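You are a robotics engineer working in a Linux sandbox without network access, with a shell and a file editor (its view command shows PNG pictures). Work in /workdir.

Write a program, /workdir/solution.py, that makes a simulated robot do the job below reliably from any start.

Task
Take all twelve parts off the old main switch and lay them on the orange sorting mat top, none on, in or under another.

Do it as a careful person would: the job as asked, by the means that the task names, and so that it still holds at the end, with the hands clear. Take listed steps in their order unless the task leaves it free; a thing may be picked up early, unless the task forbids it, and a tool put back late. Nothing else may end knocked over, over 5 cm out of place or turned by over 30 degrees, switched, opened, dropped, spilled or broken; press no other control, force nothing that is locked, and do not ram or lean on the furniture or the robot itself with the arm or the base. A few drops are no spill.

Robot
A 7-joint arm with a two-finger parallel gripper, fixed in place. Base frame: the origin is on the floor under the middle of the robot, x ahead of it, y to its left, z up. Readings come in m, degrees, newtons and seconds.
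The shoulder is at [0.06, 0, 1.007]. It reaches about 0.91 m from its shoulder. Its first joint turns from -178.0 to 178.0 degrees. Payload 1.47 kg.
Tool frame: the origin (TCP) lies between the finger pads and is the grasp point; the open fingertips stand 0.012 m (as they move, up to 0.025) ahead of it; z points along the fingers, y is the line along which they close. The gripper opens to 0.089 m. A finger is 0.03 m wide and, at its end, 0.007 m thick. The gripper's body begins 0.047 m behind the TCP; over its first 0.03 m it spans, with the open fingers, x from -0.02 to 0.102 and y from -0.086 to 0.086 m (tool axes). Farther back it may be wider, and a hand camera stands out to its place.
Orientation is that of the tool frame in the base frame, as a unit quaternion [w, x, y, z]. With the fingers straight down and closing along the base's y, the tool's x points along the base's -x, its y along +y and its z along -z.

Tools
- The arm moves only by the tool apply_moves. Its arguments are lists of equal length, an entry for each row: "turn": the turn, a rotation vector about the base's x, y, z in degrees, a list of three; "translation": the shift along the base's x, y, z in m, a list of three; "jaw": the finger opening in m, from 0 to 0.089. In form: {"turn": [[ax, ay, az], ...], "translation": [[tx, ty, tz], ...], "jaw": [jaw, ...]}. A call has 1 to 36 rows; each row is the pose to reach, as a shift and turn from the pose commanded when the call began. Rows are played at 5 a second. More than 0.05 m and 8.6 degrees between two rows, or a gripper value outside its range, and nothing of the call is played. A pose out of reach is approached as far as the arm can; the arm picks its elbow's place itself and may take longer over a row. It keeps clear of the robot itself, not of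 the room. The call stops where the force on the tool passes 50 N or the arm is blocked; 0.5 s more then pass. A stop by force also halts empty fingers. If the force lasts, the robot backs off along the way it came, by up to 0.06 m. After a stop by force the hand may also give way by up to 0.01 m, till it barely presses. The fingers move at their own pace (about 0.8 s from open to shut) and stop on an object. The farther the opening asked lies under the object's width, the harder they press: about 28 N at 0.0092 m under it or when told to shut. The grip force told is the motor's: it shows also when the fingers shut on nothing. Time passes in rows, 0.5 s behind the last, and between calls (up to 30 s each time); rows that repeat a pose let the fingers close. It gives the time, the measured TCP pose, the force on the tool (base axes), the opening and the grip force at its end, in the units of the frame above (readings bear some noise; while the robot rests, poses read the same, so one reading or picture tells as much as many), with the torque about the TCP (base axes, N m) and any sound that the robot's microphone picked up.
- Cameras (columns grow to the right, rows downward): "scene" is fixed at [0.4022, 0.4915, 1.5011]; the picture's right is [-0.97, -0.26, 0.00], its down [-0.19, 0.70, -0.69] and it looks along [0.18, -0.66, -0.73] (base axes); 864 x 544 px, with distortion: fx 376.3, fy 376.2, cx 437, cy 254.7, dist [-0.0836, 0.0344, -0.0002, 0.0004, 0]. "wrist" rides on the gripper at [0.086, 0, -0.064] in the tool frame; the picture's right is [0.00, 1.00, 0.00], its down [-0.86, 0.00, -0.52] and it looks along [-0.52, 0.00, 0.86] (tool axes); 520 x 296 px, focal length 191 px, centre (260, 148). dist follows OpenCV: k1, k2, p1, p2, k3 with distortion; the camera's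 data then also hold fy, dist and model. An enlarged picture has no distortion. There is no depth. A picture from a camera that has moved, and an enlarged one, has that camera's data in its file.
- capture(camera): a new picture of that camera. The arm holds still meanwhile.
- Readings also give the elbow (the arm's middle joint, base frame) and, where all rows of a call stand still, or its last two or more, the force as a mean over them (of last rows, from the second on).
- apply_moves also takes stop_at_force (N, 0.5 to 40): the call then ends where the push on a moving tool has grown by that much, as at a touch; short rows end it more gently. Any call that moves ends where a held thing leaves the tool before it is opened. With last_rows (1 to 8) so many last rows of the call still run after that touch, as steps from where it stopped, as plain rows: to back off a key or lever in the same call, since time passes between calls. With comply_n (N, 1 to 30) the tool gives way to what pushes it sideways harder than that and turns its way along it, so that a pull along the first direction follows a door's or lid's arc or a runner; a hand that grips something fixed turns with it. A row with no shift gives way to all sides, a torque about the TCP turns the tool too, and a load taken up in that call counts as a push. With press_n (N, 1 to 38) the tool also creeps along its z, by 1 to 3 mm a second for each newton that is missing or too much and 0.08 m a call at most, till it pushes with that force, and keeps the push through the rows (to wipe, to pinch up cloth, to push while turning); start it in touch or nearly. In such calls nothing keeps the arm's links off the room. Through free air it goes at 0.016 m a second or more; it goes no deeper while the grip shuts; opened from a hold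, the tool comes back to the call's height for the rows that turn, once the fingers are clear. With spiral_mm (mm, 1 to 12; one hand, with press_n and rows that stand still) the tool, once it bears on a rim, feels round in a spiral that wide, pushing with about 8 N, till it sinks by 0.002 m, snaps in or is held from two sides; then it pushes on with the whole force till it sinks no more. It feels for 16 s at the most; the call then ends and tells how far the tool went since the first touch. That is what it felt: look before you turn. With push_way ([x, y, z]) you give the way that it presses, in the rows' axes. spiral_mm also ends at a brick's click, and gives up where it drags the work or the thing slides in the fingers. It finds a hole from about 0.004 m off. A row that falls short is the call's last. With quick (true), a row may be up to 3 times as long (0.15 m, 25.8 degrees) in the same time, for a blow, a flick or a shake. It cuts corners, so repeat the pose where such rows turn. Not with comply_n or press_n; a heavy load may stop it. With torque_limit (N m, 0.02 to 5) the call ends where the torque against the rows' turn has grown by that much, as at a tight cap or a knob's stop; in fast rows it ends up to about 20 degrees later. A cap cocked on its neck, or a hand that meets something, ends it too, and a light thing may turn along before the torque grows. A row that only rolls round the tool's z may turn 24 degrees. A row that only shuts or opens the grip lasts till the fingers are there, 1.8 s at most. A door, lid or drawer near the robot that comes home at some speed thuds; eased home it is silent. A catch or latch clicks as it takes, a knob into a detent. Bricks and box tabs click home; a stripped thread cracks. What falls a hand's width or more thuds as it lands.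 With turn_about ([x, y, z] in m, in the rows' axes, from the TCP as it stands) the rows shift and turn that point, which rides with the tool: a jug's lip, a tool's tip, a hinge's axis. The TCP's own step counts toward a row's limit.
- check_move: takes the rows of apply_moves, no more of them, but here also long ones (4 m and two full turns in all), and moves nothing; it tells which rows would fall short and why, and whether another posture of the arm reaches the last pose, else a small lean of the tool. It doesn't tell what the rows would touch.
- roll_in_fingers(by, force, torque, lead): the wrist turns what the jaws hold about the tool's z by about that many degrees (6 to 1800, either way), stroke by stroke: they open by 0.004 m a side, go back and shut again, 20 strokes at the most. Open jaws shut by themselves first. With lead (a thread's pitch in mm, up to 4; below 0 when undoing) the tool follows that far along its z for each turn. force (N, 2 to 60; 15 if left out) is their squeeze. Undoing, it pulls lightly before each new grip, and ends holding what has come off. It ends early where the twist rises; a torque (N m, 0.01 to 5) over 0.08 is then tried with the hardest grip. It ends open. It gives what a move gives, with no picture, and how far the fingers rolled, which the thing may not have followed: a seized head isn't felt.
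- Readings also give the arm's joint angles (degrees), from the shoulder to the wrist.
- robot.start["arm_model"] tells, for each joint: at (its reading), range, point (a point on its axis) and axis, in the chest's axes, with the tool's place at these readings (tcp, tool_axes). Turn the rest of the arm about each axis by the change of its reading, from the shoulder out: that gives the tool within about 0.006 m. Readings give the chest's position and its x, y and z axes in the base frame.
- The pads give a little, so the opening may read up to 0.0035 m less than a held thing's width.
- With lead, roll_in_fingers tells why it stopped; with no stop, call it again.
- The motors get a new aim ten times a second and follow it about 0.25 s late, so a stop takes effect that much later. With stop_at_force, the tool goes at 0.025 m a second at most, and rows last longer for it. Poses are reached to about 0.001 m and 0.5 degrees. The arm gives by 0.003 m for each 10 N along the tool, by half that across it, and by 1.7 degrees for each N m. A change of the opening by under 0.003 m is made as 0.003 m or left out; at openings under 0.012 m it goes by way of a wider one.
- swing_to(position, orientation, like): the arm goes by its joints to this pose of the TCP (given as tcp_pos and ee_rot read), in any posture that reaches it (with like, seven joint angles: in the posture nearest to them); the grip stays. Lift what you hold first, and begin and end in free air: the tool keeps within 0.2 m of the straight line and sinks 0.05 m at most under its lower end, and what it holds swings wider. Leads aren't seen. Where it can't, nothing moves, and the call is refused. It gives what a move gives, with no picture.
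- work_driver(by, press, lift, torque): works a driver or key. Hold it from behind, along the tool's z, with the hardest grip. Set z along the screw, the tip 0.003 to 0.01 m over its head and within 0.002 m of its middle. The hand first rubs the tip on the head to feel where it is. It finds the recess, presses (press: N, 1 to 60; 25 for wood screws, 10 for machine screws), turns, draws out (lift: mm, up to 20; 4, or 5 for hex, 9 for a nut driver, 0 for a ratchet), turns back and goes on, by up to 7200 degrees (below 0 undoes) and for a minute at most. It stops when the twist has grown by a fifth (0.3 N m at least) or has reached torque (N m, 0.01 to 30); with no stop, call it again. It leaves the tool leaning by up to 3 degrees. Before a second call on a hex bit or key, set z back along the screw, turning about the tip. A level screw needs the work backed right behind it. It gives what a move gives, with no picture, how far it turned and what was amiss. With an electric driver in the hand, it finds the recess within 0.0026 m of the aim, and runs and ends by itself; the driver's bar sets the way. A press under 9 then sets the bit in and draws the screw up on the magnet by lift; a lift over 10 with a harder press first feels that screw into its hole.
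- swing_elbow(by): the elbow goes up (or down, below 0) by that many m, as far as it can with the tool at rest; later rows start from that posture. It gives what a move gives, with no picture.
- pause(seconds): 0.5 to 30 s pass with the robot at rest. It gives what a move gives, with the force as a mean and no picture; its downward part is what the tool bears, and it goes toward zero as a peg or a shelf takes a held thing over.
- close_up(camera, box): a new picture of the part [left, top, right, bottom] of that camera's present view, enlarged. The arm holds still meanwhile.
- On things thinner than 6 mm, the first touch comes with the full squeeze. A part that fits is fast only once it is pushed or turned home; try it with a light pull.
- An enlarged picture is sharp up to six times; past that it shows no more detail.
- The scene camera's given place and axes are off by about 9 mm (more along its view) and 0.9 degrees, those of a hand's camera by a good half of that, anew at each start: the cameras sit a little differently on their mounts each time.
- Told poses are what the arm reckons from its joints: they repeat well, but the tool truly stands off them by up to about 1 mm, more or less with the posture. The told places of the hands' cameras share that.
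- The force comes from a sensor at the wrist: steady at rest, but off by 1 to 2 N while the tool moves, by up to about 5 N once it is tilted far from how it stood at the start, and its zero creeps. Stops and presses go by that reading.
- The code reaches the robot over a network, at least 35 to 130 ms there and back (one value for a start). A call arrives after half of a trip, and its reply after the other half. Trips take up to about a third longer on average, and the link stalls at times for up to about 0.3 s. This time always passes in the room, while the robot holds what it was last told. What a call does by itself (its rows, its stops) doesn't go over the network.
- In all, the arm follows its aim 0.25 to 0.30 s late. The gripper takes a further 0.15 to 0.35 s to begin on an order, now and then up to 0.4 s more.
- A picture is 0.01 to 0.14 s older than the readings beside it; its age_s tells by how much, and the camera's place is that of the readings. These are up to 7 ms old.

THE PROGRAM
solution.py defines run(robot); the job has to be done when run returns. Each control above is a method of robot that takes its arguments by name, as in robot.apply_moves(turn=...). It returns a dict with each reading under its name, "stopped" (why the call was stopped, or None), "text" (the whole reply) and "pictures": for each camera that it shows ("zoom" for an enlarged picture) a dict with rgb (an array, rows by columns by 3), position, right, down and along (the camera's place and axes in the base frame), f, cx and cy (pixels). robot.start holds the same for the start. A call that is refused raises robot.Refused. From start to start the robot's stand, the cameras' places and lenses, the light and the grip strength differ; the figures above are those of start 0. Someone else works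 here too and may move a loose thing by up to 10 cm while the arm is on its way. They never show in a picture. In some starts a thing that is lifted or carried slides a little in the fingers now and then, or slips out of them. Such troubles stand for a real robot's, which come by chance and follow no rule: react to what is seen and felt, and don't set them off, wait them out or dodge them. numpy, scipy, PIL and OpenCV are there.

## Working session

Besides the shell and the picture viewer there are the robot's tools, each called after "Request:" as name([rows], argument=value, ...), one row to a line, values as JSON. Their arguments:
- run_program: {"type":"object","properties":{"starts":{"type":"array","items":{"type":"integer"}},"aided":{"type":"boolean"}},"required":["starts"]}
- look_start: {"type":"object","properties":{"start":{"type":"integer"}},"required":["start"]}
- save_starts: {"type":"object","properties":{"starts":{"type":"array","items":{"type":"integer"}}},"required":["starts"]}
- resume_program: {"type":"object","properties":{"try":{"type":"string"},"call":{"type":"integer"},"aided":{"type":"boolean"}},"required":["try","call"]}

Start 0 reads:
t: 0.0
tcp_pos: [0.4086, -0.1957, 1.0315]
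ee_rot: [0.0, 0.0, 1.0, -0.001]
contact_force: [0.0, 0.0, 0.0]
torque: [0.0, 0.0, 0.0]
gripper_width: 0.0888
grasp_force: 0.1
joint angles: [-38.7, -15.4, 8.3, 122.1, 2.2, 73.2, 148.7]
elbow: [0.043, 0.023, 1.303]
chest position: [0.0001, 0.0002, 1.007]
chest axes: [[1.0, 0.0, 0.0], [0.0, 1.0, 0.0], [0.0, 0.0, 1.0]]
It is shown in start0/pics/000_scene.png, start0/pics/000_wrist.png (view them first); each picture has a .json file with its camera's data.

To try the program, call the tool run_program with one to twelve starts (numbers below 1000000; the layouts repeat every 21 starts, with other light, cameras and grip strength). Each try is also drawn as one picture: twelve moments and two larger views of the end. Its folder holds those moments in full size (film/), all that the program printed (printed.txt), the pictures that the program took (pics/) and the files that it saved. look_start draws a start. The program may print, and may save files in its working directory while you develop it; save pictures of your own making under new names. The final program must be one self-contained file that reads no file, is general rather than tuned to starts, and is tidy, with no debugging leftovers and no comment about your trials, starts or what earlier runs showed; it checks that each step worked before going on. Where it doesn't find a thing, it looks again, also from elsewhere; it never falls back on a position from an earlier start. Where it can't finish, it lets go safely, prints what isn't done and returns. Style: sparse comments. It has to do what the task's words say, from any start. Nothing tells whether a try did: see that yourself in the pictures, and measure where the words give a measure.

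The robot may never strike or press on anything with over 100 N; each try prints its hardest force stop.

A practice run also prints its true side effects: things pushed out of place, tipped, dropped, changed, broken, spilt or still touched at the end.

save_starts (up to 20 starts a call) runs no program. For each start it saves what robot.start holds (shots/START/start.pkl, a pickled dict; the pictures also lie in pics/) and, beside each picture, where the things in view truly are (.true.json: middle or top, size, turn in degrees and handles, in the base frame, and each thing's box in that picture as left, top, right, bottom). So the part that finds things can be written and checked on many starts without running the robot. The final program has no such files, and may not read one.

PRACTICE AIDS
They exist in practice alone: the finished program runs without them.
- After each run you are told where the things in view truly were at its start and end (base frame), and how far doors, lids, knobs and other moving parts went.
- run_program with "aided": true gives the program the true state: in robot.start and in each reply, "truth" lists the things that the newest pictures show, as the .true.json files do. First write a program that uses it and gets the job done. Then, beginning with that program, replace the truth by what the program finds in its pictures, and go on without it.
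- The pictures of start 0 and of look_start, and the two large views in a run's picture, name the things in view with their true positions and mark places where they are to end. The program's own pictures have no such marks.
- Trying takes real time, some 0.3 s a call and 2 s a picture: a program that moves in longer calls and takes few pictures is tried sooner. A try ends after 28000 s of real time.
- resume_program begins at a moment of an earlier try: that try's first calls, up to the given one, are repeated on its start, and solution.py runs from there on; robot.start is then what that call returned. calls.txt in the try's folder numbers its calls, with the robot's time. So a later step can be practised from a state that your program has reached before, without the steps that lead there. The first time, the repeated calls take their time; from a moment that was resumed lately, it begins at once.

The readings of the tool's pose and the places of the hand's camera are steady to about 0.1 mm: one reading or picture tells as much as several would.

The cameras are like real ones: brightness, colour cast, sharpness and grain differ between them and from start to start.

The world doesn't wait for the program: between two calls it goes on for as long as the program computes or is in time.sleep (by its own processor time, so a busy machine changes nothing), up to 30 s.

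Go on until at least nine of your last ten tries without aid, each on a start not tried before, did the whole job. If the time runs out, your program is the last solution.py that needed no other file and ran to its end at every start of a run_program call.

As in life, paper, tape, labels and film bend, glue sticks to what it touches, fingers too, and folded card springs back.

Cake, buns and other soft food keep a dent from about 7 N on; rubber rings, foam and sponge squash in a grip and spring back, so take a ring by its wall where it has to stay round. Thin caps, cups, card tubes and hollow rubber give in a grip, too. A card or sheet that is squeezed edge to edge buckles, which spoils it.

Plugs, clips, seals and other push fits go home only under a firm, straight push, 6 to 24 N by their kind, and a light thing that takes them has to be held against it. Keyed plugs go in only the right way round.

```bash
cd /workdir; ls -laR . | head -50; cat start0/pics/*.json; nproc; python3 -V; pip list 2>/dev/null | head -50
```

```text
.:
total 16
drwxr-xr-x  4 agent agent 4096 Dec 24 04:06 .
drwxr-xr-x 22 root  root  4096 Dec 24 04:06 ..
drwxr-xr-x  2 agent agent 4096 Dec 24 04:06 pics
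drwxr-xr-x  3 agent agent 4096 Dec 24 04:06 start0

./pics:
total 8
drwxr-xr-x 2 agent agent 4096 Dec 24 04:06 .
drwxr-xr-x 4 agent agent 4096 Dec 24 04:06 ..

./start0:
total 12
drwxr-xr-x 3 agent agent 4096 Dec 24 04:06 .
drwxr-xr-x 4 agent agent 4096 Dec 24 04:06 ..
drwxr-xr-x 2 agent agent 4096 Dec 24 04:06 pics

./start0/pics:
total 764
drwxr-xr-x 2 agent agent   4096 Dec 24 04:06 .
drwxr-xr-x 3 agent agent   4096 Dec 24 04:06 ..
-rw-r--r-- 1 agent agent    275 Jan  1  1970 000_scene.json
-rw-r--r-- 1 agent agent 561436 Jan  1  1970 000_scene.png
-rw-r--r-- 1 agent agent    198 Jan  1  1970 000_wrist.json
-rw-r--r-- 1 agent agent 196778 Jan  1  1970 000_wrist.png
{"position": [0.4022, 0.4915, 1.5011], "right": [-0.9664, -0.257, 0.0], "down": [-0.1872, 0.7041, -0.685], "along": [0.176, -0.6619, -0.7286], "f": 376.3, "cx": 437.0, "cy": 254.7, "fy": 376.2, "dist": [-0.0836, 0.0344, -0.0002, 0.0004, 0], "model": "radial", "age_s": 0.028}{"position": [0.3227, -0.1954, 1.0949], "right": [0.0014, 1.0, -0.0001], "down": [0.8562, -0.0011, 0.5166], "along": [0.5166, -0.0008, -0.8562], "f": 191.3, "cx": 260.0, "cy": 148.0, "age_s": 0.038}2
Python 3.13.15
```

View /workdir/start0/pics/000_scene.png

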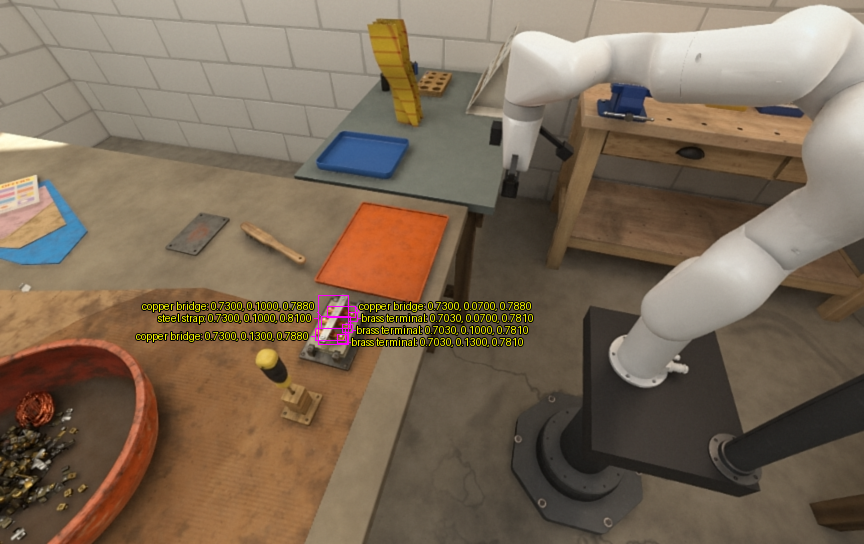

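View /workdir/start0/pics/000_wrist.png

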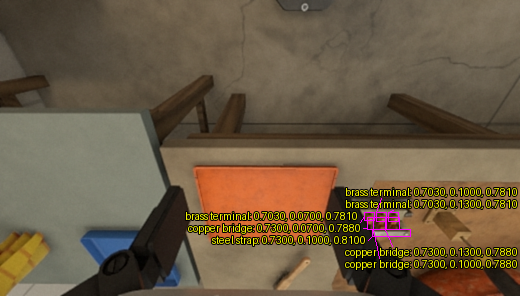

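Request:
save_starts(starts=[0,1,2,3,4,5,6,7,8,9])

```text
shots/0: start.pkl, pics/000_scene.true.json, pics/000_wrist.true.json
shots/1: start.pkl, pics/000_scene.true.json, pics/000_wrist.true.json
shots/2: start.pkl, pics/000_scene.true.json, pics/000_wrist.true.json
shots/3: start.pkl, pics/000_scene.true.json, pics/000_wrist.true.json
shots/4: start.pkl, pics/000_scene.true.json, pics/000_wrist.true.json
shots/5: start.pkl, pics/000_scene.true.json, pics/000_wrist.true.json
shots/6: start.pkl, pics/000_scene.true.json, pics/000_wrist.true.json
shots/7: start.pkl, pics/000_scene.true.json, pics/000_wrist.true.json
shots/8: start.pkl, pics/000_scene.true.json, pics/000_wrist.true.json
shots/9: start.pkl, pics/000_scene.true.json, pics/000_wrist.true.json
```

```bash
cd /workdir; ls -R shots | head -30; cat shots/0/pics/*.true.json; python3 -c "
import pickle
d=pickle.load(open('shots/0/start.pkl','rb'))
for k,v in d.items():
    if k!='pictures': print(k,v)
    else:
        for c,p in v.items(): print(c,{a:(b if a!='rgb' else b.shape) for a,b in p.items()})
"
```

```text
shots:
0
1
2
3
4
5
6
7
8
9

shots/0:
pics
start.pkl

shots/0/pics:
000_scene.json
000_scene.png
000_scene.true.json
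000_wrist.json
000_wrist.png
000_wrist.true.json

shots/1:
pics
start.pkl

shots/1/pics:
000_scene.json
{"time_s": 0.0, "things": [{"name": "orange sorting mat top", "top": [0.715, -0.185, 0.754], "size": [0.32, 0.27], "yaw": -90.0}, {"name": "steel strap", "centre": [0.73, 0.1, 0.81], "size": [0.124, 0.016, 0.008], "yaw": -90.0, "tilt": 0, "foot_top_z": [0.806, 0.814], "box": [318, 295, 348, 344]}, {"name": "brass terminal", "centre": [0.703, 0.13, 0.781], "size": [0.014, 0.016, 0.022], "yaw": -90.0, "tilt": 0, "foot_top_z": [0.77, 0.792], "box": [337, 334, 347, 343]}, {"name": "brass terminal", "centre": [0.703, 0.1, 0.781], "size": [0.014, 0.016, 0.022], "yaw": -90.0, "tilt": 0, "foot_top_z": [0.77, 0.792], "box": [342, 324, 352, 332]}, {"name": "brass terminal", "centre": [0.703, 0.07, 0.781], "size": [0.014, 0.016, 0.022], "yaw": -90.0, "tilt": 0, "foot_top_z": [0.77, 0.792], "box": [348, 312, 357, 321]}, {"name": "copper bridge", "centre": [0.73, 0.13, 0.788], "size": [0.012, 0.066, 0.035], "yaw": -90.0, "tilt": 0, "foot_top_z": [0.77, 0.805], "box": [315, 328, 345, 340]}, {"name": "copper bridge", "centre": [0.73, 0.1, 0.788], "size": [0.012, 0.066, 0.035], "yaw": -90.0, "tilt": 0, "foot_top_z": [0.77, 0.805], "box": [321, 316, 350, 328]}, {"name": "copper bridge", "centre": [0.73, 0.07, 0.788], "size": [0.012, 0.066, 0.035], "yaw": -90.0, "tilt": 0, "foot_top_z": [0.77, 0.805], "box": [327, 306, 355, 317]}]}{"time_s": 0.0, "things": [{"name": "orange sorting mat top", "top": [0.715, -0.185, 0.754], "size": [0.32, 0.27], "yaw": -90.0}, {"name": "steel strap", "centre": [0.73, 0.1, 0.81], "size": [0.124, 0.016, 0.008], "yaw": -90.0, "tilt": 0, "foot_top_z": [0.806, 0.814], "box": [372, 229, 410, 236]}, {"name": "brass terminal", "centre": [0.703, 0.13, 0.781], "size":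 [0.014, 0.016, 0.022], "yaw": -90.0, "tilt": 0, "foot_top_z": [0.77, 0.792], "box": [388, 212, 398, 221]}, {"name": "brass terminal", "centre": [0.703, 0.1, 0.781], "size": [0.014, 0.016, 0.022], "yaw": -90.0, "tilt": 0, "foot_top_z": [0.77, 0.792], "box": [376, 212, 386, 221]}, {"name": "brass terminal", "centre": [0.703, 0.07, 0.781], "size": [0.014, 0.016, 0.022], "yaw": -90.0, "tilt": 0, "foot_top_z": [0.77, 0.792], "box": [364, 212, 374, 220]}, {"name": "copper bridge", "centre": [0.73, 0.13, 0.788], "size": [0.012, 0.066, 0.035], "yaw": -90.0, "tilt": 0, "foot_top_z": [0.77, 0.805], "box": [385, 217, 399, 229]}, {"name": "copper bridge", "centre": [0.73, 0.1, 0.788], "size": [0.012, 0.066, 0.035], "yaw": -90.0, "tilt": 0, "foot_top_z": [0.77, 0.805], "box": [373, 217, 386, 229]}, {"name": "copper bridge", "centre": [0.73, 0.07, 0.788], "size": [0.012, 0.066, 0.035], "yaw": -90.0, "tilt": 0, "foot_top_z": [0.77, 0.805], "box": [367, 217, 373, 229]}]}stopped None
text t: 0.0
tcp_pos: [0.4086, -0.1957, 1.0315]
ee_rot: [0.0, 0.0, 1.0, -0.001]
contact_force: [0.0, 0.0, 0.0]
torque: [0.0, 0.0, 0.0]
gripper_width: 0.0888
grasp_force: 0.1
joint angles: [-38.7, -15.4, 8.3, 122.1, 2.2, 73.2, 148.7]
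elbow: [0.043, 0.023, 1.303]
chest position: [0.0001, 0.0002, 1.007]
chest axes: [[1.0, 0.0, 0.0], [0.0, 1.0, 0.0], [0.0, 0.0, 1.0]]
t 0.0
tcp_pos [0.4086, -0.1957, 1.0315]
ee_rot [0.0, 0.0, 1.0, -0.001]
contact_force [0.0, 0.0, 0.0]
torque [0.0, 0.0, 0.0]
gripper_width 0.0888
grasp_force 0.1
joint angles [-38.7, -15.4, 8.3, 122.1, 2.2, 73.2, 148.7]
elbow [0.043, 0.023, 1.303]
chest position [0.0001, 0.0002, 1.007]
chest axes [[1.0, 0.0, 0.0], [0.0, 1.0, 0.0], [0.0, 0.0, 1.0]]
scene {'position': array([0.4022, 0.4915, 1.5011]), 'right': array([-0.9664, -0.257 ,  0.    ]), 'down': array([-0.1872,  0.7041, -0.685 ]), 'along': array([ 0.176 , -0.6619, -0.7286]), 'f': 376.3, 'cx': 437.0, 'cy': 254.7, 'fy': 376.2, 'dist': array([-0.0836,  0.0344, -0.0002,  0.0004,  0.    ]), 'model': 'radial', 'age_s': 0.028, 'rgb': (544, 864, 3)}
wrist {'position': array([ 0.3227, -0.1954,  1.0949]), 'right': array([ 1.4e-03,  1.0e+00, -1.0e-04]), 'down': array([ 0.8562, -0.0011,  0.5166]), 'along': array([ 5.166e-01, -8.000e-04, -8.562e-01]), 'f': 191.3, 'cx': 260.0, 'cy': 148.0, 'age_s': 0.038, 'rgb': (296, 520, 3)}
arm_model {'at': [-38.66, -15.44, 8.33, 122.12, 2.25, 73.15, 148.73], 'range': [[-175.0, 175.0], [-116.0, 118.0], [-175.0, 175.0], [-3.0, 181.0], [-175.0, 175.0], [-95.0, 178.0], [-175.0, 175.0]], 'point': [[0.06, 0.0, 0.0], [0.06, 0.0, 0.0], [-0.0009, 0.0487, 0.2824], [0.0429, 0.0234, 0.2963], [0.3439, -0.1558, 0.2712], [0.3439, -0.1558, 0.2712], [0.4088, -0.1954, 0.1743]], 'axis': [[0.0, 0.0, 1.0], [0.6247, 0.7809, 0.0], [-0.2079, 0.1663, 0.9639], [0.509, 0.8599, -0.0386], [0.818, -0.4971, -0.2894], [0.5191, 0.8547, -0.001], [-0.0002, -0.0011, -1.0]], 'slides': [False, False, False, False, False, False, False], 'tcp': [0.4088, -0.1956, 0.0245], 'tool_axes': [[-1.0, 0.0001, 0.0002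], [0.0001, 1.0, -0.0011], [-0.0002, -0.0011, -1.0]]}
```

```bash
cd /workdir; python3 -c "
import json,pickle
for s in range(10):
    d=pickle.load(open(f'shots/{s}/start.pkl','rb'))
    print(s,d['tcp_pos'],d['ee_rot'],d['chest position'],d['pictures']['scene']['position'],d['pictures']['scene']['along'],d['pictures']['scene']['f'],d['pictures']['wrist']['f'])
    for t in json.load(open(f'shots/{s}/pics/000_scene.true.json'))['things']: print('   ',{k:v for k,v in t.items()})
"
python3 -c "
from PIL import Image
W=Image.new('RGB',(864*2,544*3))
for s in range(6): W.paste(Image.open(f'/workdir/shots/{s}/pics/000_scene.png'),(864*(s%2),544*(s//2)))
W.save('/workdir/m.png')"
```

```text
0 [0.4086, -0.1957, 1.0315] [0.0, 0.0, 1.0, -0.001] [0.0001, 0.0002, 1.007] [0.4022 0.4915 1.5011] [ 0.176  -0.6619 -0.7286] 376.3 191.3
    {'name': 'orange sorting mat top', 'top': [0.715, -0.185, 0.754], 'size': [0.32, 0.27], 'yaw': -90.0}
    {'name': 'steel strap', 'centre': [0.73, 0.1, 0.81], 'size': [0.124, 0.016, 0.008], 'yaw': -90.0, 'tilt': 0, 'foot_top_z': [0.806, 0.814], 'box': [318, 295, 348, 344]}
    {'name': 'brass terminal', 'centre': [0.703, 0.13, 0.781], 'size': [0.014, 0.016, 0.022], 'yaw': -90.0, 'tilt': 0, 'foot_top_z': [0.77, 0.792], 'box': [337, 334, 347, 343]}
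    {'name': 'brass terminal', 'centre': [0.703, 0.1, 0.781], 'size': [0.014, 0.016, 0.022], 'yaw': -90.0, 'tilt': 0, 'foot_top_z': [0.77, 0.792], 'box': [342, 324, 352, 332]}
    {'name': 'brass terminal', 'centre': [0.703, 0.07, 0.781], 'size': [0.014, 0.016, 0.022], 'yaw': -90.0, 'tilt': 0, 'foot_top_z': [0.77, 0.792], 'box': [348, 312, 357, 321]}
    {'name': 'copper bridge', 'centre': [0.73, 0.13, 0.788], 'size': [0.012, 0.066, 0.035], 'yaw': -90.0, 'tilt': 0, 'foot_top_z': [0.77, 0.805], 'box': [315, 328, 345, 340]}
    {'name': 'copper bridge', 'centre': [0.73, 0.1, 0.788], 'size': [0.012, 0.066, 0.035], 'yaw': -90.0, 'tilt': 0, 'foot_top_z': [0.77, 0.805], 'box': [321, 316, 350, 328]}
    {'name': 'copper bridge', 'centre': [0.73, 0.07, 0.788], 'size': [0.012, 0.066, 0.035], 'yaw': -90.0, 'tilt': 0, 'foot_top_z': [0.77, 0.805], 'box': [327, 306, 355, 317]}
1 [0.4824, 0.2285, 0.9901] [0.0, 0.0, 1.0, 0.0] [0.0001, -0.0001, 1.007] [ 0.4022 -0.6424  1.5004] [ 0.169   0.5934 -0.7869] 496.9 191.3
    {'name': 'orange sorting mat top', 'top': [0.615, -0.335, 0.754], 'size': [0.32, 0.27], 'yaw': -90.0}
    {'name': 'steel strap', 'centre': [0.63, -0.05, 0.81], 'size': [0.124, 0.016, 0.008], 'yaw': -90.0, 'tilt': 0, 'foot_top_z': [0.806, 0.814], 'box': [446, 193, 473, 243]}
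    {'name': 'brass terminal', 'centre': [0.603, -0.02, 0.781], 'size': [0.014, 0.016, 0.022], 'yaw': -90.0, 'tilt': 0, 'foot_top_z': [0.77, 0.792], 'box': [436, 213, 446, 223]}
    {'name': 'brass terminal', 'centre': [0.603, -0.05, 0.781], 'size': [0.014, 0.016, 0.022], 'yaw': -90.0, 'tilt': 0, 'foot_top_z': [0.77, 0.792], 'box': [441, 225, 451, 234]}
    {'name': 'brass terminal', 'centre': [0.603, -0.08, 0.781], 'size': [0.014, 0.016, 0.022], 'yaw': -90.0, 'tilt': 0, 'foot_top_z': [0.77, 0.792], 'box': [445, 236, 455, 246]}
    {'name': 'brass terminal', 'centre': [0.657, -0.02, 0.781], 'size': [0.014, 0.016, 0.022], 'yaw': -90.0, 'tilt': 0, 'foot_top_z': [0.77, 0.792], 'box': [462, 207, 472, 217]}
    {'name': 'brass terminal', 'centre': [0.657, -0.05, 0.781], 'size': [0.014, 0.016, 0.022], 'yaw': -90.0, 'tilt': 0, 'foot_top_z': [0.77, 0.792], 'box': [468, 217, 477, 228]}
    {'name': 'brass terminal', 'centre': [0.657, -0.08, 0.781], 'size': [0.014, 0.016, 0.022], 'yaw': -90.0, 'tilt': 0, 'foot_top_z': [0.77, 0.792], 'box': [472, 229, 482, 239]}
    {'name': 'copper bridge', 'centre': [0.63, -0.02, 0.788], 'size': [0.012, 0.066, 0.035], 'yaw': -90.0, 'tilt': 0, 'foot_top_z': [0.77, 0.805], 'box': [437, 205, 470, 220]}
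    {'name': 'copper bridge', 'centre': [0.63, -0.05, 0.788], 'size': [0.012, 0.066, 0.035], 'yaw': -90.0, 'tilt': 0, 'foot_top_z': [0.77, 0.805], 'box': [442, 217, 476, 230]}
    {'name': 'copper bridge', 'centre': [0.63, -0.08, 0.788], 'size': [0.012, 0.066, 0.035], 'yaw': -90.0, 'tilt': 0, 'foot_top_z': [0.77, 0.805], 'box': [446, 228, 481, 242]}
    {'name': 'strap screw', 'centre': [0.63, 0.003, 0.808], 'size': [0.011, 0.011, 0.02], 'yaw': -90.0, 'tilt': 0, 'foot_top_z': [0.798, 0.818], 'box': [448, 193, 453, 199]}
    {'name': 'strap screw', 'centre': [0.63, -0.103, 0.808], 'size': [0.011, 0.011, 0.02], 'yaw': -90.0, 'tilt': 0, 'foot_top_z': [0.798, 0.818], 'box': [465, 233, 471, 238]}
    {'name': 'yellow cross screwdriver', 'centre': [0.633, 0.126, 0.862], 'size': [0.204, 0.034, 0.031], 'yaw': -109.0, 'tilt': 87, 'foot_top_z': [0.759, 0.965], 'handles': [[0.634, 0.13, 0.919]], 'box': [425, 91, 443, 155]}
    {'name': 'casing', 'centre': [0.762, 0.49, 0.759], 'size': [0.07, 0.042, 0.018], 'yaw': -95.0, 'tilt': 0, 'foot_top_z': [0.75, 0.768], 'box': [433, 67, 453, 89]}
2 [0.2807, 0.2357, 0.9922] [0.0, 0.0, 1.0, 0.0] [-0.0, 0.0, 1.0071] [0.4019 0.6386 1.5051] [ 0.1543 -0.8927 -0.4235] 479.9 191.3
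    {'name': 'orange sorting mat top', 'top': [0.665, -0.185, 0.754], 'size': [0.32, 0.27], 'yaw': -90.0}
    {'name': 'steel strap', 'centre': [0.68, 0.1, 0.81], 'size': [0.124, 0.016, 0.008], 'yaw': -90.0, 'tilt': 0, 'foot_top_z': [0.806, 0.814], 'box': [314, 439, 349, 500]}
    {'name': 'brass terminal', 'centre': [0.653, 0.13, 0.781], 'size': [0.014, 0.016, 0.022], 'yaw': -90.0, 'tilt': 0, 'foot_top_z': [0.77, 0.792], 'box': [336, 489, 348, 501]}
    {'name': 'brass terminal', 'centre': [0.653, 0.1, 0.781], 'size': [0.014, 0.016, 0.022], 'yaw': -90.0, 'tilt': 0, 'foot_top_z': [0.77, 0.792], 'box': [342, 474, 354, 486]}
    {'name': 'brass terminal', 'centre': [0.653, 0.07, 0.781], 'size': [0.014, 0.016, 0.022], 'yaw': -90.0, 'tilt': 0, 'foot_top_z': [0.77, 0.792], 'box': [347, 461, 359, 473]}
    {'name': 'brass terminal', 'centre': [0.707, 0.13, 0.781], 'size': [0.014, 0.016, 0.022], 'yaw': -90.0, 'tilt': 0, 'foot_top_z': [0.77, 0.792], 'box': [307, 482, 316, 495]}
    {'name': 'brass terminal', 'centre': [0.707, 0.1, 0.781], 'size': [0.014, 0.016, 0.022], 'yaw': -90.0, 'tilt': 0, 'foot_top_z': [0.77, 0.792], 'box': [313, 469, 323, 481]}
    {'name': 'brass terminal', 'centre': [0.707, 0.07, 0.781], 'size': [0.014, 0.016, 0.022], 'yaw': -90.0, 'tilt': 0, 'foot_top_z': [0.77, 0.792], 'box': [320, 457, 329, 467]}
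    {'name': 'copper bridge', 'centre': [0.68, 0.13, 0.788], 'size': [0.012, 0.066, 0.035], 'yaw': -90.0, 'tilt': 0, 'foot_top_z': [0.77, 0.805], 'box': [308, 482, 346, 497]}
    {'name': 'copper bridge', 'centre': [0.68, 0.1, 0.788], 'size': [0.012, 0.066, 0.035], 'yaw': -90.0, 'tilt': 0, 'foot_top_z': [0.77, 0.805], 'box': [315, 468, 352, 483]}
    {'name': 'copper bridge', 'centre': [0.68, 0.07, 0.788], 'size': [0.012, 0.066, 0.035], 'yaw': -90.0, 'tilt': 0, 'foot_top_z': [0.77, 0.805], 'box': [321, 455, 357, 469]}
    {'name': 'strap screw', 'centre': [0.68, 0.153, 0.808], 'size': [0.011, 0.011, 0.02], 'yaw': -90.0, 'tilt': 0, 'foot_top_z': [0.798, 0.818], 'box': [317, 487, 324, 494]}
    {'name': 'strap screw', 'centre': [0.68, 0.047, 0.808], 'size': [0.011, 0.011, 0.02], 'yaw': -90.0, 'tilt': 0, 'foot_top_z': [0.798, 0.818], 'box': [339, 440, 346, 446]}
    {'name': 'yellow cross screwdriver', 'centre': [0.683, 0.276, 0.862], 'size': [0.204, 0.034, 0.031], 'yaw': -109.0, 'tilt': 87, 'foot_top_z': [0.759, 0.965], 'handles': [[0.684, 0.28, 0.919]], 'box': [255, 488, 291, 551]}
3 [0.443, 0.1615, 1.0298] [0.0, -0.001, 1.0, 0.001] [0.0, -0.0001, 1.0069] [ 0.4026 -0.4929  1.5001] [ 0.2055  0.5573 -0.8045] 400.5 191.3
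    {'name': 'orange sorting mat top', 'top': [0.715, -0.335, 0.754], 'size': [0.32, 0.27], 'yaw': -90.0}
    {'name': 'steel strap', 'centre': [0.73, -0.05, 0.81], 'size': [0.124, 0.016, 0.008], 'yaw': -90.0, 'tilt': 0, 'foot_top_z': [0.806, 0.814], 'box': [495, 227, 526, 273]}
    {'name': 'brass terminal', 'centre': [0.703, -0.02, 0.781], 'size': [0.014, 0.016, 0.022], 'yaw': -90.0, 'tilt': 0, 'foot_top_z': [0.77, 0.792], 'box': [487, 246, 496, 254]}
    {'name': 'brass terminal', 'centre': [0.703, -0.05, 0.781], 'size': [0.014, 0.016, 0.022], 'yaw': -90.0, 'tilt': 0, 'foot_top_z': [0.77, 0.792], 'box': [493, 256, 502, 264]}
    {'name': 'brass terminal', 'centre': [0.703, -0.08, 0.781], 'size': [0.014, 0.016, 0.022], 'yaw': -90.0, 'tilt': 0, 'foot_top_z': [0.77, 0.792], 'box': [498, 266, 508, 275]}
    {'name': 'copper bridge', 'centre': [0.73, -0.02, 0.788], 'size': [0.012, 0.066, 0.035], 'yaw': -90.0, 'tilt': 0, 'foot_top_z': [0.77, 0.805], 'box': [488, 238, 517, 250]}
    {'name': 'copper bridge', 'centre': [0.73, -0.05, 0.788], 'size': [0.012, 0.066, 0.035], 'yaw': -90.0, 'tilt': 0, 'foot_top_z': [0.77, 0.805], 'box': [495, 247, 523, 260]}
    {'name': 'copper bridge', 'centre': [0.73, -0.08, 0.788], 'size': [0.012, 0.066, 0.035], 'yaw': -90.0, 'tilt': 0, 'foot_top_z': [0.77, 0.805], 'box': [500, 257, 530, 271]}
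    {'name': 'yellow cross screwdriver', 'centre': [0.733, 0.126, 0.862], 'size': [0.204, 0.034, 0.031], 'yaw': -109.0, 'tilt': 87, 'foot_top_z': [0.759, 0.965], 'handles': [[0.734, 0.13, 0.919]], 'box': [474, 139, 492, 193]}
4 [0.4235, 0.0635, 1.0816] [0.0, 0.001, 1.0, 0.0] [0.0, -0.0003, 1.007] [ 0.2183 -0.4936  1.4995] [-0.1267  0.4948 -0.8597] 485.0 191.3
    {'name': 'orange sorting mat top', 'top': [0.565, -0.285, 0.754], 'size': [0.32, 0.27], 'yaw': -90.0}
    {'name': 'steel strap', 'centre': [0.58, 0.0, 0.81], 'size': [0.124, 0.016, 0.008], 'yaw': -90.0, 'tilt': 0, 'foot_top_z': [0.806, 0.814], 'box': [718, 228, 734, 295]}
    {'name': 'brass terminal', 'centre': [0.553, 0.03, 0.781], 'size': [0.014, 0.016, 0.022], 'yaw': -90.0, 'tilt': 0, 'foot_top_z': [0.77, 0.792], 'box': [696, 244, 709, 256]}
    {'name': 'brass terminal', 'centre': [0.553, 0.0, 0.781], 'size': [0.014, 0.016, 0.022], 'yaw': -90.0, 'tilt': 0, 'foot_top_z': [0.77, 0.792], 'box': [696, 258, 709, 271]}
    {'name': 'brass terminal', 'centre': [0.553, -0.03, 0.781], 'size': [0.014, 0.016, 0.022], 'yaw': -90.0, 'tilt': 0, 'foot_top_z': [0.77, 0.792], 'box': [697, 273, 709, 286]}
    {'name': 'brass terminal', 'centre': [0.607, 0.03, 0.781], 'size': [0.014, 0.016, 0.022], 'yaw': -90.0, 'tilt': 0, 'foot_top_z': [0.77, 0.792], 'box': [731, 256, 740, 263]}
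    {'name': 'brass terminal', 'centre': [0.607, 0.0, 0.781], 'size': [0.014, 0.016, 0.022], 'yaw': -90.0, 'tilt': 0, 'foot_top_z': [0.77, 0.792], 'box': [732, 271, 741, 277]}
    {'name': 'brass terminal', 'centre': [0.607, -0.03, 0.781], 'size': [0.014, 0.016, 0.022], 'yaw': -90.0, 'tilt': 0, 'foot_top_z': [0.77, 0.792], 'box': [733, 283, 742, 292]}
    {'name': 'copper bridge', 'centre': [0.58, 0.03, 0.788], 'size': [0.012, 0.066, 0.035], 'yaw': -90.0, 'tilt': 0, 'foot_top_z': [0.77, 0.805], 'box': [701, 243, 740, 258]}
    {'name': 'copper bridge', 'centre': [0.58, 0.0, 0.788], 'size': [0.012, 0.066, 0.035], 'yaw': -90.0, 'tilt': 0, 'foot_top_z': [0.77, 0.805], 'box': [701, 258, 741, 273]}
    {'name': 'copper bridge', 'centre': [0.58, -0.03, 0.788], 'size': [0.012, 0.066, 0.035], 'yaw': -90.0, 'tilt': 0, 'foot_top_z': [0.77, 0.805], 'box': [702, 273, 742, 288]}
    {'name': 'strap screw', 'centre': [0.58, 0.053, 0.808], 'size': [0.011, 0.011, 0.02], 'yaw': -90.0, 'tilt': 0, 'foot_top_z': [0.798, 0.818], 'box': [722, 230, 730, 236]}
    {'name': 'strap screw', 'centre': [0.58, -0.053, 0.808], 'size': [0.011, 0.011, 0.02], 'yaw': -90.0, 'tilt': 0, 'foot_top_z': [0.798, 0.818], 'box': [725, 284, 733, 290]}
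    {'name': 'yellow cross screwdriver', 'centre': [0.583, 0.176, 0.862], 'size': [0.204, 0.034, 0.031], 'yaw': -109.0, 'tilt': 87, 'foot_top_z': [0.759, 0.965], 'handles': [[0.584, 0.18, 0.919]], 'box': [721, 112, 780, 178]}
5 [0.2603, -0.2929, 1.0066] [0.001, 0.002, 1.0, 0.0] [-0.0, -0.0, 1.007] [0.4034 0.4892 1.5045] [ 0.271  -0.8434 -0.464 ] 407.3 191.3
    {'name': 'orange sorting mat top', 'top': [0.665, -0.285, 0.754], 'size': [0.32, 0.27], 'yaw': -90.0}
    {'name': 'steel strap', 'centre': [0.68, 0.0, 0.81], 'size': [0.124, 0.016, 0.008], 'yaw': -90.0, 'tilt': 0, 'foot_top_z': [0.806, 0.814], 'box': [369, 407, 403, 460]}
    {'name': 'brass terminal', 'centre': [0.653, 0.03, 0.781], 'size': [0.014, 0.016, 0.022], 'yaw': -90.0, 'tilt': 0, 'foot_top_z': [0.77, 0.792], 'box': [389, 451, 399, 461]}
    {'name': 'brass terminal', 'centre': [0.653, 0.0, 0.781], 'size': [0.014, 0.016, 0.022], 'yaw': -90.0, 'tilt': 0, 'foot_top_z': [0.77, 0.792], 'box': [395, 439, 405, 449]}
    {'name': 'brass terminal', 'centre': [0.653, -0.03, 0.781], 'size': [0.014, 0.016, 0.022], 'yaw': -90.0, 'tilt': 0, 'foot_top_z': [0.77, 0.792], 'box': [401, 428, 410, 437]}
    {'name': 'brass terminal', 'centre': [0.707, 0.03, 0.781], 'size': [0.014, 0.016, 0.022], 'yaw': -90.0, 'tilt': 0, 'foot_top_z': [0.77, 0.792], 'box': [364, 442, 372, 454]}
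    {'name': 'brass terminal', 'centre': [0.707, 0.0, 0.781], 'size': [0.014, 0.016, 0.022], 'yaw': -90.0, 'tilt': 0, 'foot_top_z': [0.77, 0.792], 'box': [370, 430, 379, 441]}
    {'name': 'brass terminal', 'centre': [0.707, -0.03, 0.781], 'size': [0.014, 0.016, 0.022], 'yaw': -90.0, 'tilt': 0, 'foot_top_z': [0.77, 0.792], 'box': [377, 419, 386, 430]}
    {'name': 'copper bridge', 'centre': [0.68, 0.03, 0.788], 'size': [0.012, 0.066, 0.035], 'yaw': -90.0, 'tilt': 0, 'foot_top_z': [0.77, 0.805], 'box': [365, 441, 397, 457]}
    {'name': 'copper bridge', 'centre': [0.68, 0.0, 0.788], 'size': [0.012, 0.066, 0.035], 'yaw': -90.0, 'tilt': 0, 'foot_top_z': [0.77, 0.805], 'box': [372, 429, 403, 444]}
    {'name': 'copper bridge', 'centre': [0.68, -0.03, 0.788], 'size': [0.012, 0.066, 0.035], 'yaw': -90.0, 'tilt': 0, 'foot_top_z': [0.77, 0.805], 'box': [378, 419, 409, 433]}
    {'name': 'strap screw', 'centre': [0.68, 0.053, 0.808], 'size': [0.011, 0.011, 0.02], 'yaw': -90.0, 'tilt': 0, 'foot_top_z': [0.798, 0.818], 'box': [372, 448, 378, 454]}
6 [0.4618, -0.0131, 1.0714] [0.001, 0.001, 1.0, 0.0] [-0.0, -0.0, 1.0069] [ 0.4005 -0.4938  1.4993] [ 0.0383  0.4905 -0.8706] 373.6 191.3
    {'name': 'orange sorting mat top', 'top': [0.665, -0.235, 0.754], 'size': [0.32, 0.27], 'yaw': -90.0}
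    {'name': 'steel strap', 'centre': [0.68, 0.05, 0.81], 'size': [0.124, 0.016, 0.008], 'yaw': -90.0, 'tilt': 0, 'foot_top_z': [0.806, 0.814], 'box': [529, 164, 547, 207]}
    {'name': 'brass terminal', 'centre': [0.653, 0.08, 0.781], 'size': [0.014, 0.016, 0.022], 'yaw': -90.0, 'tilt': 0, 'foot_top_z': [0.77, 0.792], 'box': [519, 179, 527, 187]}
    {'name': 'brass terminal', 'centre': [0.653, 0.05, 0.781], 'size': [0.014, 0.016, 0.022], 'yaw': -90.0, 'tilt': 0, 'foot_top_z': [0.77, 0.792], 'box': [520, 188, 529, 196]}
    {'name': 'brass terminal', 'centre': [0.653, 0.02, 0.781], 'size': [0.014, 0.016, 0.022], 'yaw': -90.0, 'tilt': 0, 'foot_top_z': [0.77, 0.792], 'box': [523, 198, 531, 206]}
    {'name': 'brass terminal', 'centre': [0.707, 0.08, 0.781], 'size': [0.014, 0.016, 0.022], 'yaw': -90.0, 'tilt': 0, 'foot_top_z': [0.77, 0.792], 'box': [541, 179, 548, 186]}
    {'name': 'brass terminal', 'centre': [0.707, 0.05, 0.781], 'size': [0.014, 0.016, 0.022], 'yaw': -90.0, 'tilt': 0, 'foot_top_z': [0.77, 0.792], 'box': [544, 189, 551, 195]}
    {'name': 'brass terminal', 'centre': [0.707, 0.02, 0.781], 'size': [0.014, 0.016, 0.022], 'yaw': -90.0, 'tilt': 0, 'foot_top_z': [0.77, 0.792], 'box': [546, 198, 553, 205]}
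    {'name': 'copper bridge', 'centre': [0.68, 0.08, 0.788], 'size': [0.012, 0.066, 0.035], 'yaw': -90.0, 'tilt': 0, 'foot_top_z': [0.77, 0.805], 'box': [520, 175, 548, 186]}
    {'name': 'copper bridge', 'centre': [0.68, 0.05, 0.788], 'size': [0.012, 0.066, 0.035], 'yaw': -90.0, 'tilt': 0, 'foot_top_z': [0.77, 0.805], 'box': [522, 185, 550, 195]}
    {'name': 'copper bridge', 'centre': [0.68, 0.02, 0.788], 'size': [0.012, 0.066, 0.035], 'yaw': -90.0, 'tilt': 0, 'foot_top_z': [0.77, 0.805], 'box': [525, 195, 553, 205]}
    {'name': 'yellow cross screwdriver', 'centre': [0.683, 0.226, 0.862], 'size': [0.204, 0.034, 0.031], 'yaw': -109.0, 'tilt': 87, 'foot_top_z': [0.759, 0.965], 'handles': [[0.684, 0.23, 0.919]], 'box': [523, 77, 546, 130]}
7 [0.4258, -0.2726, 1.0557] [0.0, 0.0, 1.0, 0.0] [-0.0002, 0.0001, 1.007] [ 0.3985 -0.4944  1.4991] [-0.1163  0.4381 -0.8914] 435.2 191.3
    {'name': 'orange sorting mat top', 'top': [0.715, -0.285, 0.754], 'size': [0.32, 0.27], 'yaw': -90.0}
    {'name': 'steel strap', 'centre': [0.73, 0.0, 0.81], 'size': [0.124, 0.016, 0.008], 'yaw': -90.0, 'tilt': 0, 'foot_top_z': [0.806, 0.814], 'box': [667, 198, 679, 256]}
    {'name': 'brass terminal', 'centre': [0.703, 0.03, 0.781], 'size': [0.014, 0.016, 0.022], 'yaw': -90.0, 'tilt': 0, 'foot_top_z': [0.77, 0.792], 'box': [649, 211, 659, 222]}
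    {'name': 'brass terminal', 'centre': [0.703, 0.0, 0.781], 'size': [0.014, 0.016, 0.022], 'yaw': -90.0, 'tilt': 0, 'foot_top_z': [0.77, 0.792], 'box': [648, 225, 658, 235]}
    {'name': 'brass terminal', 'centre': [0.703, -0.03, 0.781], 'size': [0.014, 0.016, 0.022], 'yaw': -90.0, 'tilt': 0, 'foot_top_z': [0.77, 0.792], 'box': [647, 237, 658, 248]}
    {'name': 'brass terminal', 'centre': [0.757, 0.03, 0.781], 'size': [0.014, 0.016, 0.022], 'yaw': -90.0, 'tilt': 0, 'foot_top_z': [0.77, 0.792], 'box': [679, 219, 687, 228]}
    {'name': 'brass terminal', 'centre': [0.757, 0.0, 0.781], 'size': [0.014, 0.016, 0.022], 'yaw': -90.0, 'tilt': 0, 'foot_top_z': [0.77, 0.792], 'box': [679, 233, 687, 241]}
    {'name': 'brass terminal', 'centre': [0.757, -0.03, 0.781], 'size': [0.014, 0.016, 0.022], 'yaw': -90.0, 'tilt': 0, 'foot_top_z': [0.77, 0.792], 'box': [679, 246, 687, 255]}
    {'name': 'copper bridge', 'centre': [0.73, 0.03, 0.788], 'size': [0.012, 0.066, 0.035], 'yaw': -90.0, 'tilt': 0, 'foot_top_z': [0.77, 0.805], 'box': [653, 211, 686, 224]}
    {'name': 'copper bridge', 'centre': [0.73, 0.0, 0.788], 'size': [0.012, 0.066, 0.035], 'yaw': -90.0, 'tilt': 0, 'foot_top_z': [0.77, 0.805], 'box': [652, 225, 686, 237]}
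    {'name': 'copper bridge', 'centre': [0.73, -0.03, 0.788], 'size': [0.012, 0.066, 0.035], 'yaw': -90.0, 'tilt': 0, 'foot_top_z': [0.77, 0.805], 'box': [651, 237, 686, 251]}
    {'name': 'strap screw', 'centre': [0.73, 0.053, 0.808], 'size': [0.011, 0.011, 0.02], 'yaw': -90.0, 'tilt': 0, 'foot_top_z': [0.798, 0.818], 'box': [672, 199, 678, 205]}
    {'name': 'strap screw', 'centre': [0.73, -0.053, 0.808], 'size': [0.011, 0.011, 0.02], 'yaw': -90.0, 'tilt': 0, 'foot_top_z': [0.798, 0.818], 'box': [671, 247, 678, 252]}
8 [0.4573, -0.0761, 1.009] [0.001, 0.002, 1.0, 0.002] [-0.0, -0.0, 1.0068] [0.2185 0.4955 1.4986] [-0.1126 -0.3536 -0.9286] 392.3 191.3
    {'name': 'orange sorting mat top', 'top': [0.565, -0.185, 0.754], 'size': [0.32, 0.27], 'yaw': -90.0}
    {'name': 'steel strap', 'centre': [0.58, 0.1, 0.81], 'size': [0.124, 0.016, 0.008], 'yaw': -90.0, 'tilt': 0, 'foot_top_z': [0.806, 0.814], 'box': [198, 234, 214, 292]}
    {'name': 'brass terminal', 'centre': [0.553, 0.13, 0.781], 'size': [0.014, 0.016, 0.022], 'yaw': -90.0, 'tilt': 0, 'foot_top_z': [0.77, 0.792], 'box': [223, 271, 234, 281]}
    {'name': 'brass terminal', 'centre': [0.553, 0.1, 0.781], 'size': [0.014, 0.016, 0.022], 'yaw': -90.0, 'tilt': 0, 'foot_top_z': [0.77, 0.792], 'box': [221, 257, 231, 268]}
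    {'name': 'brass terminal', 'centre': [0.553, 0.07, 0.781], 'size': [0.014, 0.016, 0.022], 'yaw': -90.0, 'tilt': 0, 'foot_top_z': [0.77, 0.792], 'box': [219, 244, 230, 255]}
    {'name': 'brass terminal', 'centre': [0.607, 0.13, 0.781], 'size': [0.014, 0.016, 0.022], 'yaw': -90.0, 'tilt': 0, 'foot_top_z': [0.77, 0.792], 'box': [195, 281, 203, 289]}
    {'name': 'brass terminal', 'centre': [0.607, 0.1, 0.781], 'size': [0.014, 0.016, 0.022], 'yaw': -90.0, 'tilt': 0, 'foot_top_z': [0.77, 0.792], 'box': [194, 271, 203, 276]}
    {'name': 'brass terminal', 'centre': [0.607, 0.07, 0.781], 'size': [0.014, 0.016, 0.022], 'yaw': -90.0, 'tilt': 0, 'foot_top_z': [0.77, 0.792], 'box': [193, 255, 201, 263]}
    {'name': 'copper bridge', 'centre': [0.58, 0.13, 0.788], 'size': [0.012, 0.066, 0.035], 'yaw': -90.0, 'tilt': 0, 'foot_top_z': [0.77, 0.805], 'box': [196, 270, 229, 286]}
    {'name': 'copper bridge', 'centre': [0.58, 0.1, 0.788], 'size': [0.012, 0.066, 0.035], 'yaw': -90.0, 'tilt': 0, 'foot_top_z': [0.77, 0.805], 'box': [194, 257, 227, 273]}
    {'name': 'copper bridge', 'centre': [0.58, 0.07, 0.788], 'size': [0.012, 0.066, 0.035], 'yaw': -90.0, 'tilt': 0, 'foot_top_z': [0.77, 0.805], 'box': [193, 245, 225, 259]}
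    {'name': 'strap screw', 'centre': [0.58, 0.153, 0.808], 'size': [0.011, 0.011, 0.02], 'yaw': -90.0, 'tilt': 0, 'foot_top_z': [0.798, 0.818], 'box': [204, 283, 211, 289]}
    {'name': 'strap screw', 'centre': [0.58, 0.047, 0.808], 'size': [0.011, 0.011, 0.02], 'yaw': -90.0, 'tilt': 0, 'foot_top_z': [0.798, 0.818], 'box': [199, 235, 205, 241]}
    {'name': 'yellow cross screwdriver', 'centre': [0.583, 0.276, 0.862], 'size': [0.204, 0.034, 0.031], 'yaw': -109.0, 'tilt': 87, 'foot_top_z': [0.759, 0.965], 'handles': [[0.584, 0.28, 0.919]], 'box': [148, 327, 216, 355]}
9 [0.373, 0.1187, 1.09] [0.001, -0.001, 1.0, 0.0] [-0.0001, -0.0, 1.0069] [0.4046 0.4901 1.5037] [ 0.3575 -0.7696 -0.5291] 417.3 191.3
    {'name': 'orange sorting mat top', 'top': [0.615, -0.235, 0.754], 'size': [0.32, 0.27], 'yaw': -90.0}
    {'name': 'steel strap', 'centre': [0.63, 0.05, 0.81], 'size': [0.124, 0.016, 0.008], 'yaw': -90.0, 'tilt': 0, 'foot_top_z': [0.806, 0.814], 'box': [421, 397, 456, 451]}
    {'name': 'brass terminal', 'centre': [0.603, 0.08, 0.781], 'size': [0.014, 0.016, 0.022], 'yaw': -90.0, 'tilt': 0, 'foot_top_z': [0.77, 0.792], 'box': [441, 444, 451, 455]}
    {'name': 'brass terminal', 'centre': [0.603, 0.05, 0.781], 'size': [0.014, 0.016, 0.022], 'yaw': -90.0, 'tilt': 0, 'foot_top_z': [0.77, 0.792], 'box': [448, 432, 457, 442]}
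    {'name': 'brass terminal', 'centre': [0.603, 0.02, 0.781], 'size': [0.014, 0.016, 0.022], 'yaw': -90.0, 'tilt': 0, 'foot_top_z': [0.77, 0.792], 'box': [454, 420, 464, 430]}
    {'name': 'brass terminal', 'centre': [0.657, 0.08, 0.781], 'size': [0.014, 0.016, 0.022], 'yaw': -90.0, 'tilt': 0, 'foot_top_z': [0.77, 0.792], 'box': [415, 431, 425, 443]}
    {'name': 'brass terminal', 'centre': [0.657, 0.05, 0.781], 'size': [0.014, 0.016, 0.022], 'yaw': -90.0, 'tilt': 0, 'foot_top_z': [0.77, 0.792], 'box': [423, 420, 432, 431]}
    {'name': 'brass terminal', 'centre': [0.657, 0.02, 0.781], 'size': [0.014, 0.016, 0.022], 'yaw': -90.0, 'tilt': 0, 'foot_top_z': [0.77, 0.792], 'box': [429, 408, 438, 420]}
    {'name': 'copper bridge', 'centre': [0.63, 0.08, 0.788], 'size': [0.012, 0.066, 0.035], 'yaw': -90.0, 'tilt': 0, 'foot_top_z': [0.77, 0.805], 'box': [417, 431, 449, 450]}
    {'name': 'copper bridge', 'centre': [0.63, 0.05, 0.788], 'size': [0.012, 0.066, 0.035], 'yaw': -90.0, 'tilt': 0, 'foot_top_z': [0.77, 0.805], 'box': [424, 419, 457, 437]}
    {'name': 'copper bridge', 'centre': [0.63, 0.02, 0.788], 'size': [0.012, 0.066, 0.035], 'yaw': -90.0, 'tilt': 0, 'foot_top_z': [0.77, 0.805], 'box': [431, 408, 463, 425]}
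    {'name': 'strap screw', 'centre': [0.63, 0.103, 0.808], 'size': [0.011, 0.011, 0.02], 'yaw': -90.0, 'tilt': 0, 'foot_top_z': [0.798, 0.818], 'box': [424, 440, 430, 446]}
    {'name': 'strap screw', 'centre': [0.63, -0.003, 0.808], 'size': [0.011, 0.011, 0.02], 'yaw': -90.0, 'tilt': 0, 'foot_top_z': [0.798, 0.818], 'box': [449, 398, 454, 403]}
    {'name': 'yellow cross screwdriver', 'centre': [0.633, 0.226, 0.862], 'size': [0.204, 0.034, 0.031], 'yaw': -109.0, 'tilt': 87, 'foot_top_z': [0.759, 0.965], 'handles': [[0.634, 0.23, 0.919]], 'box': [368, 445, 396, 508]}
```

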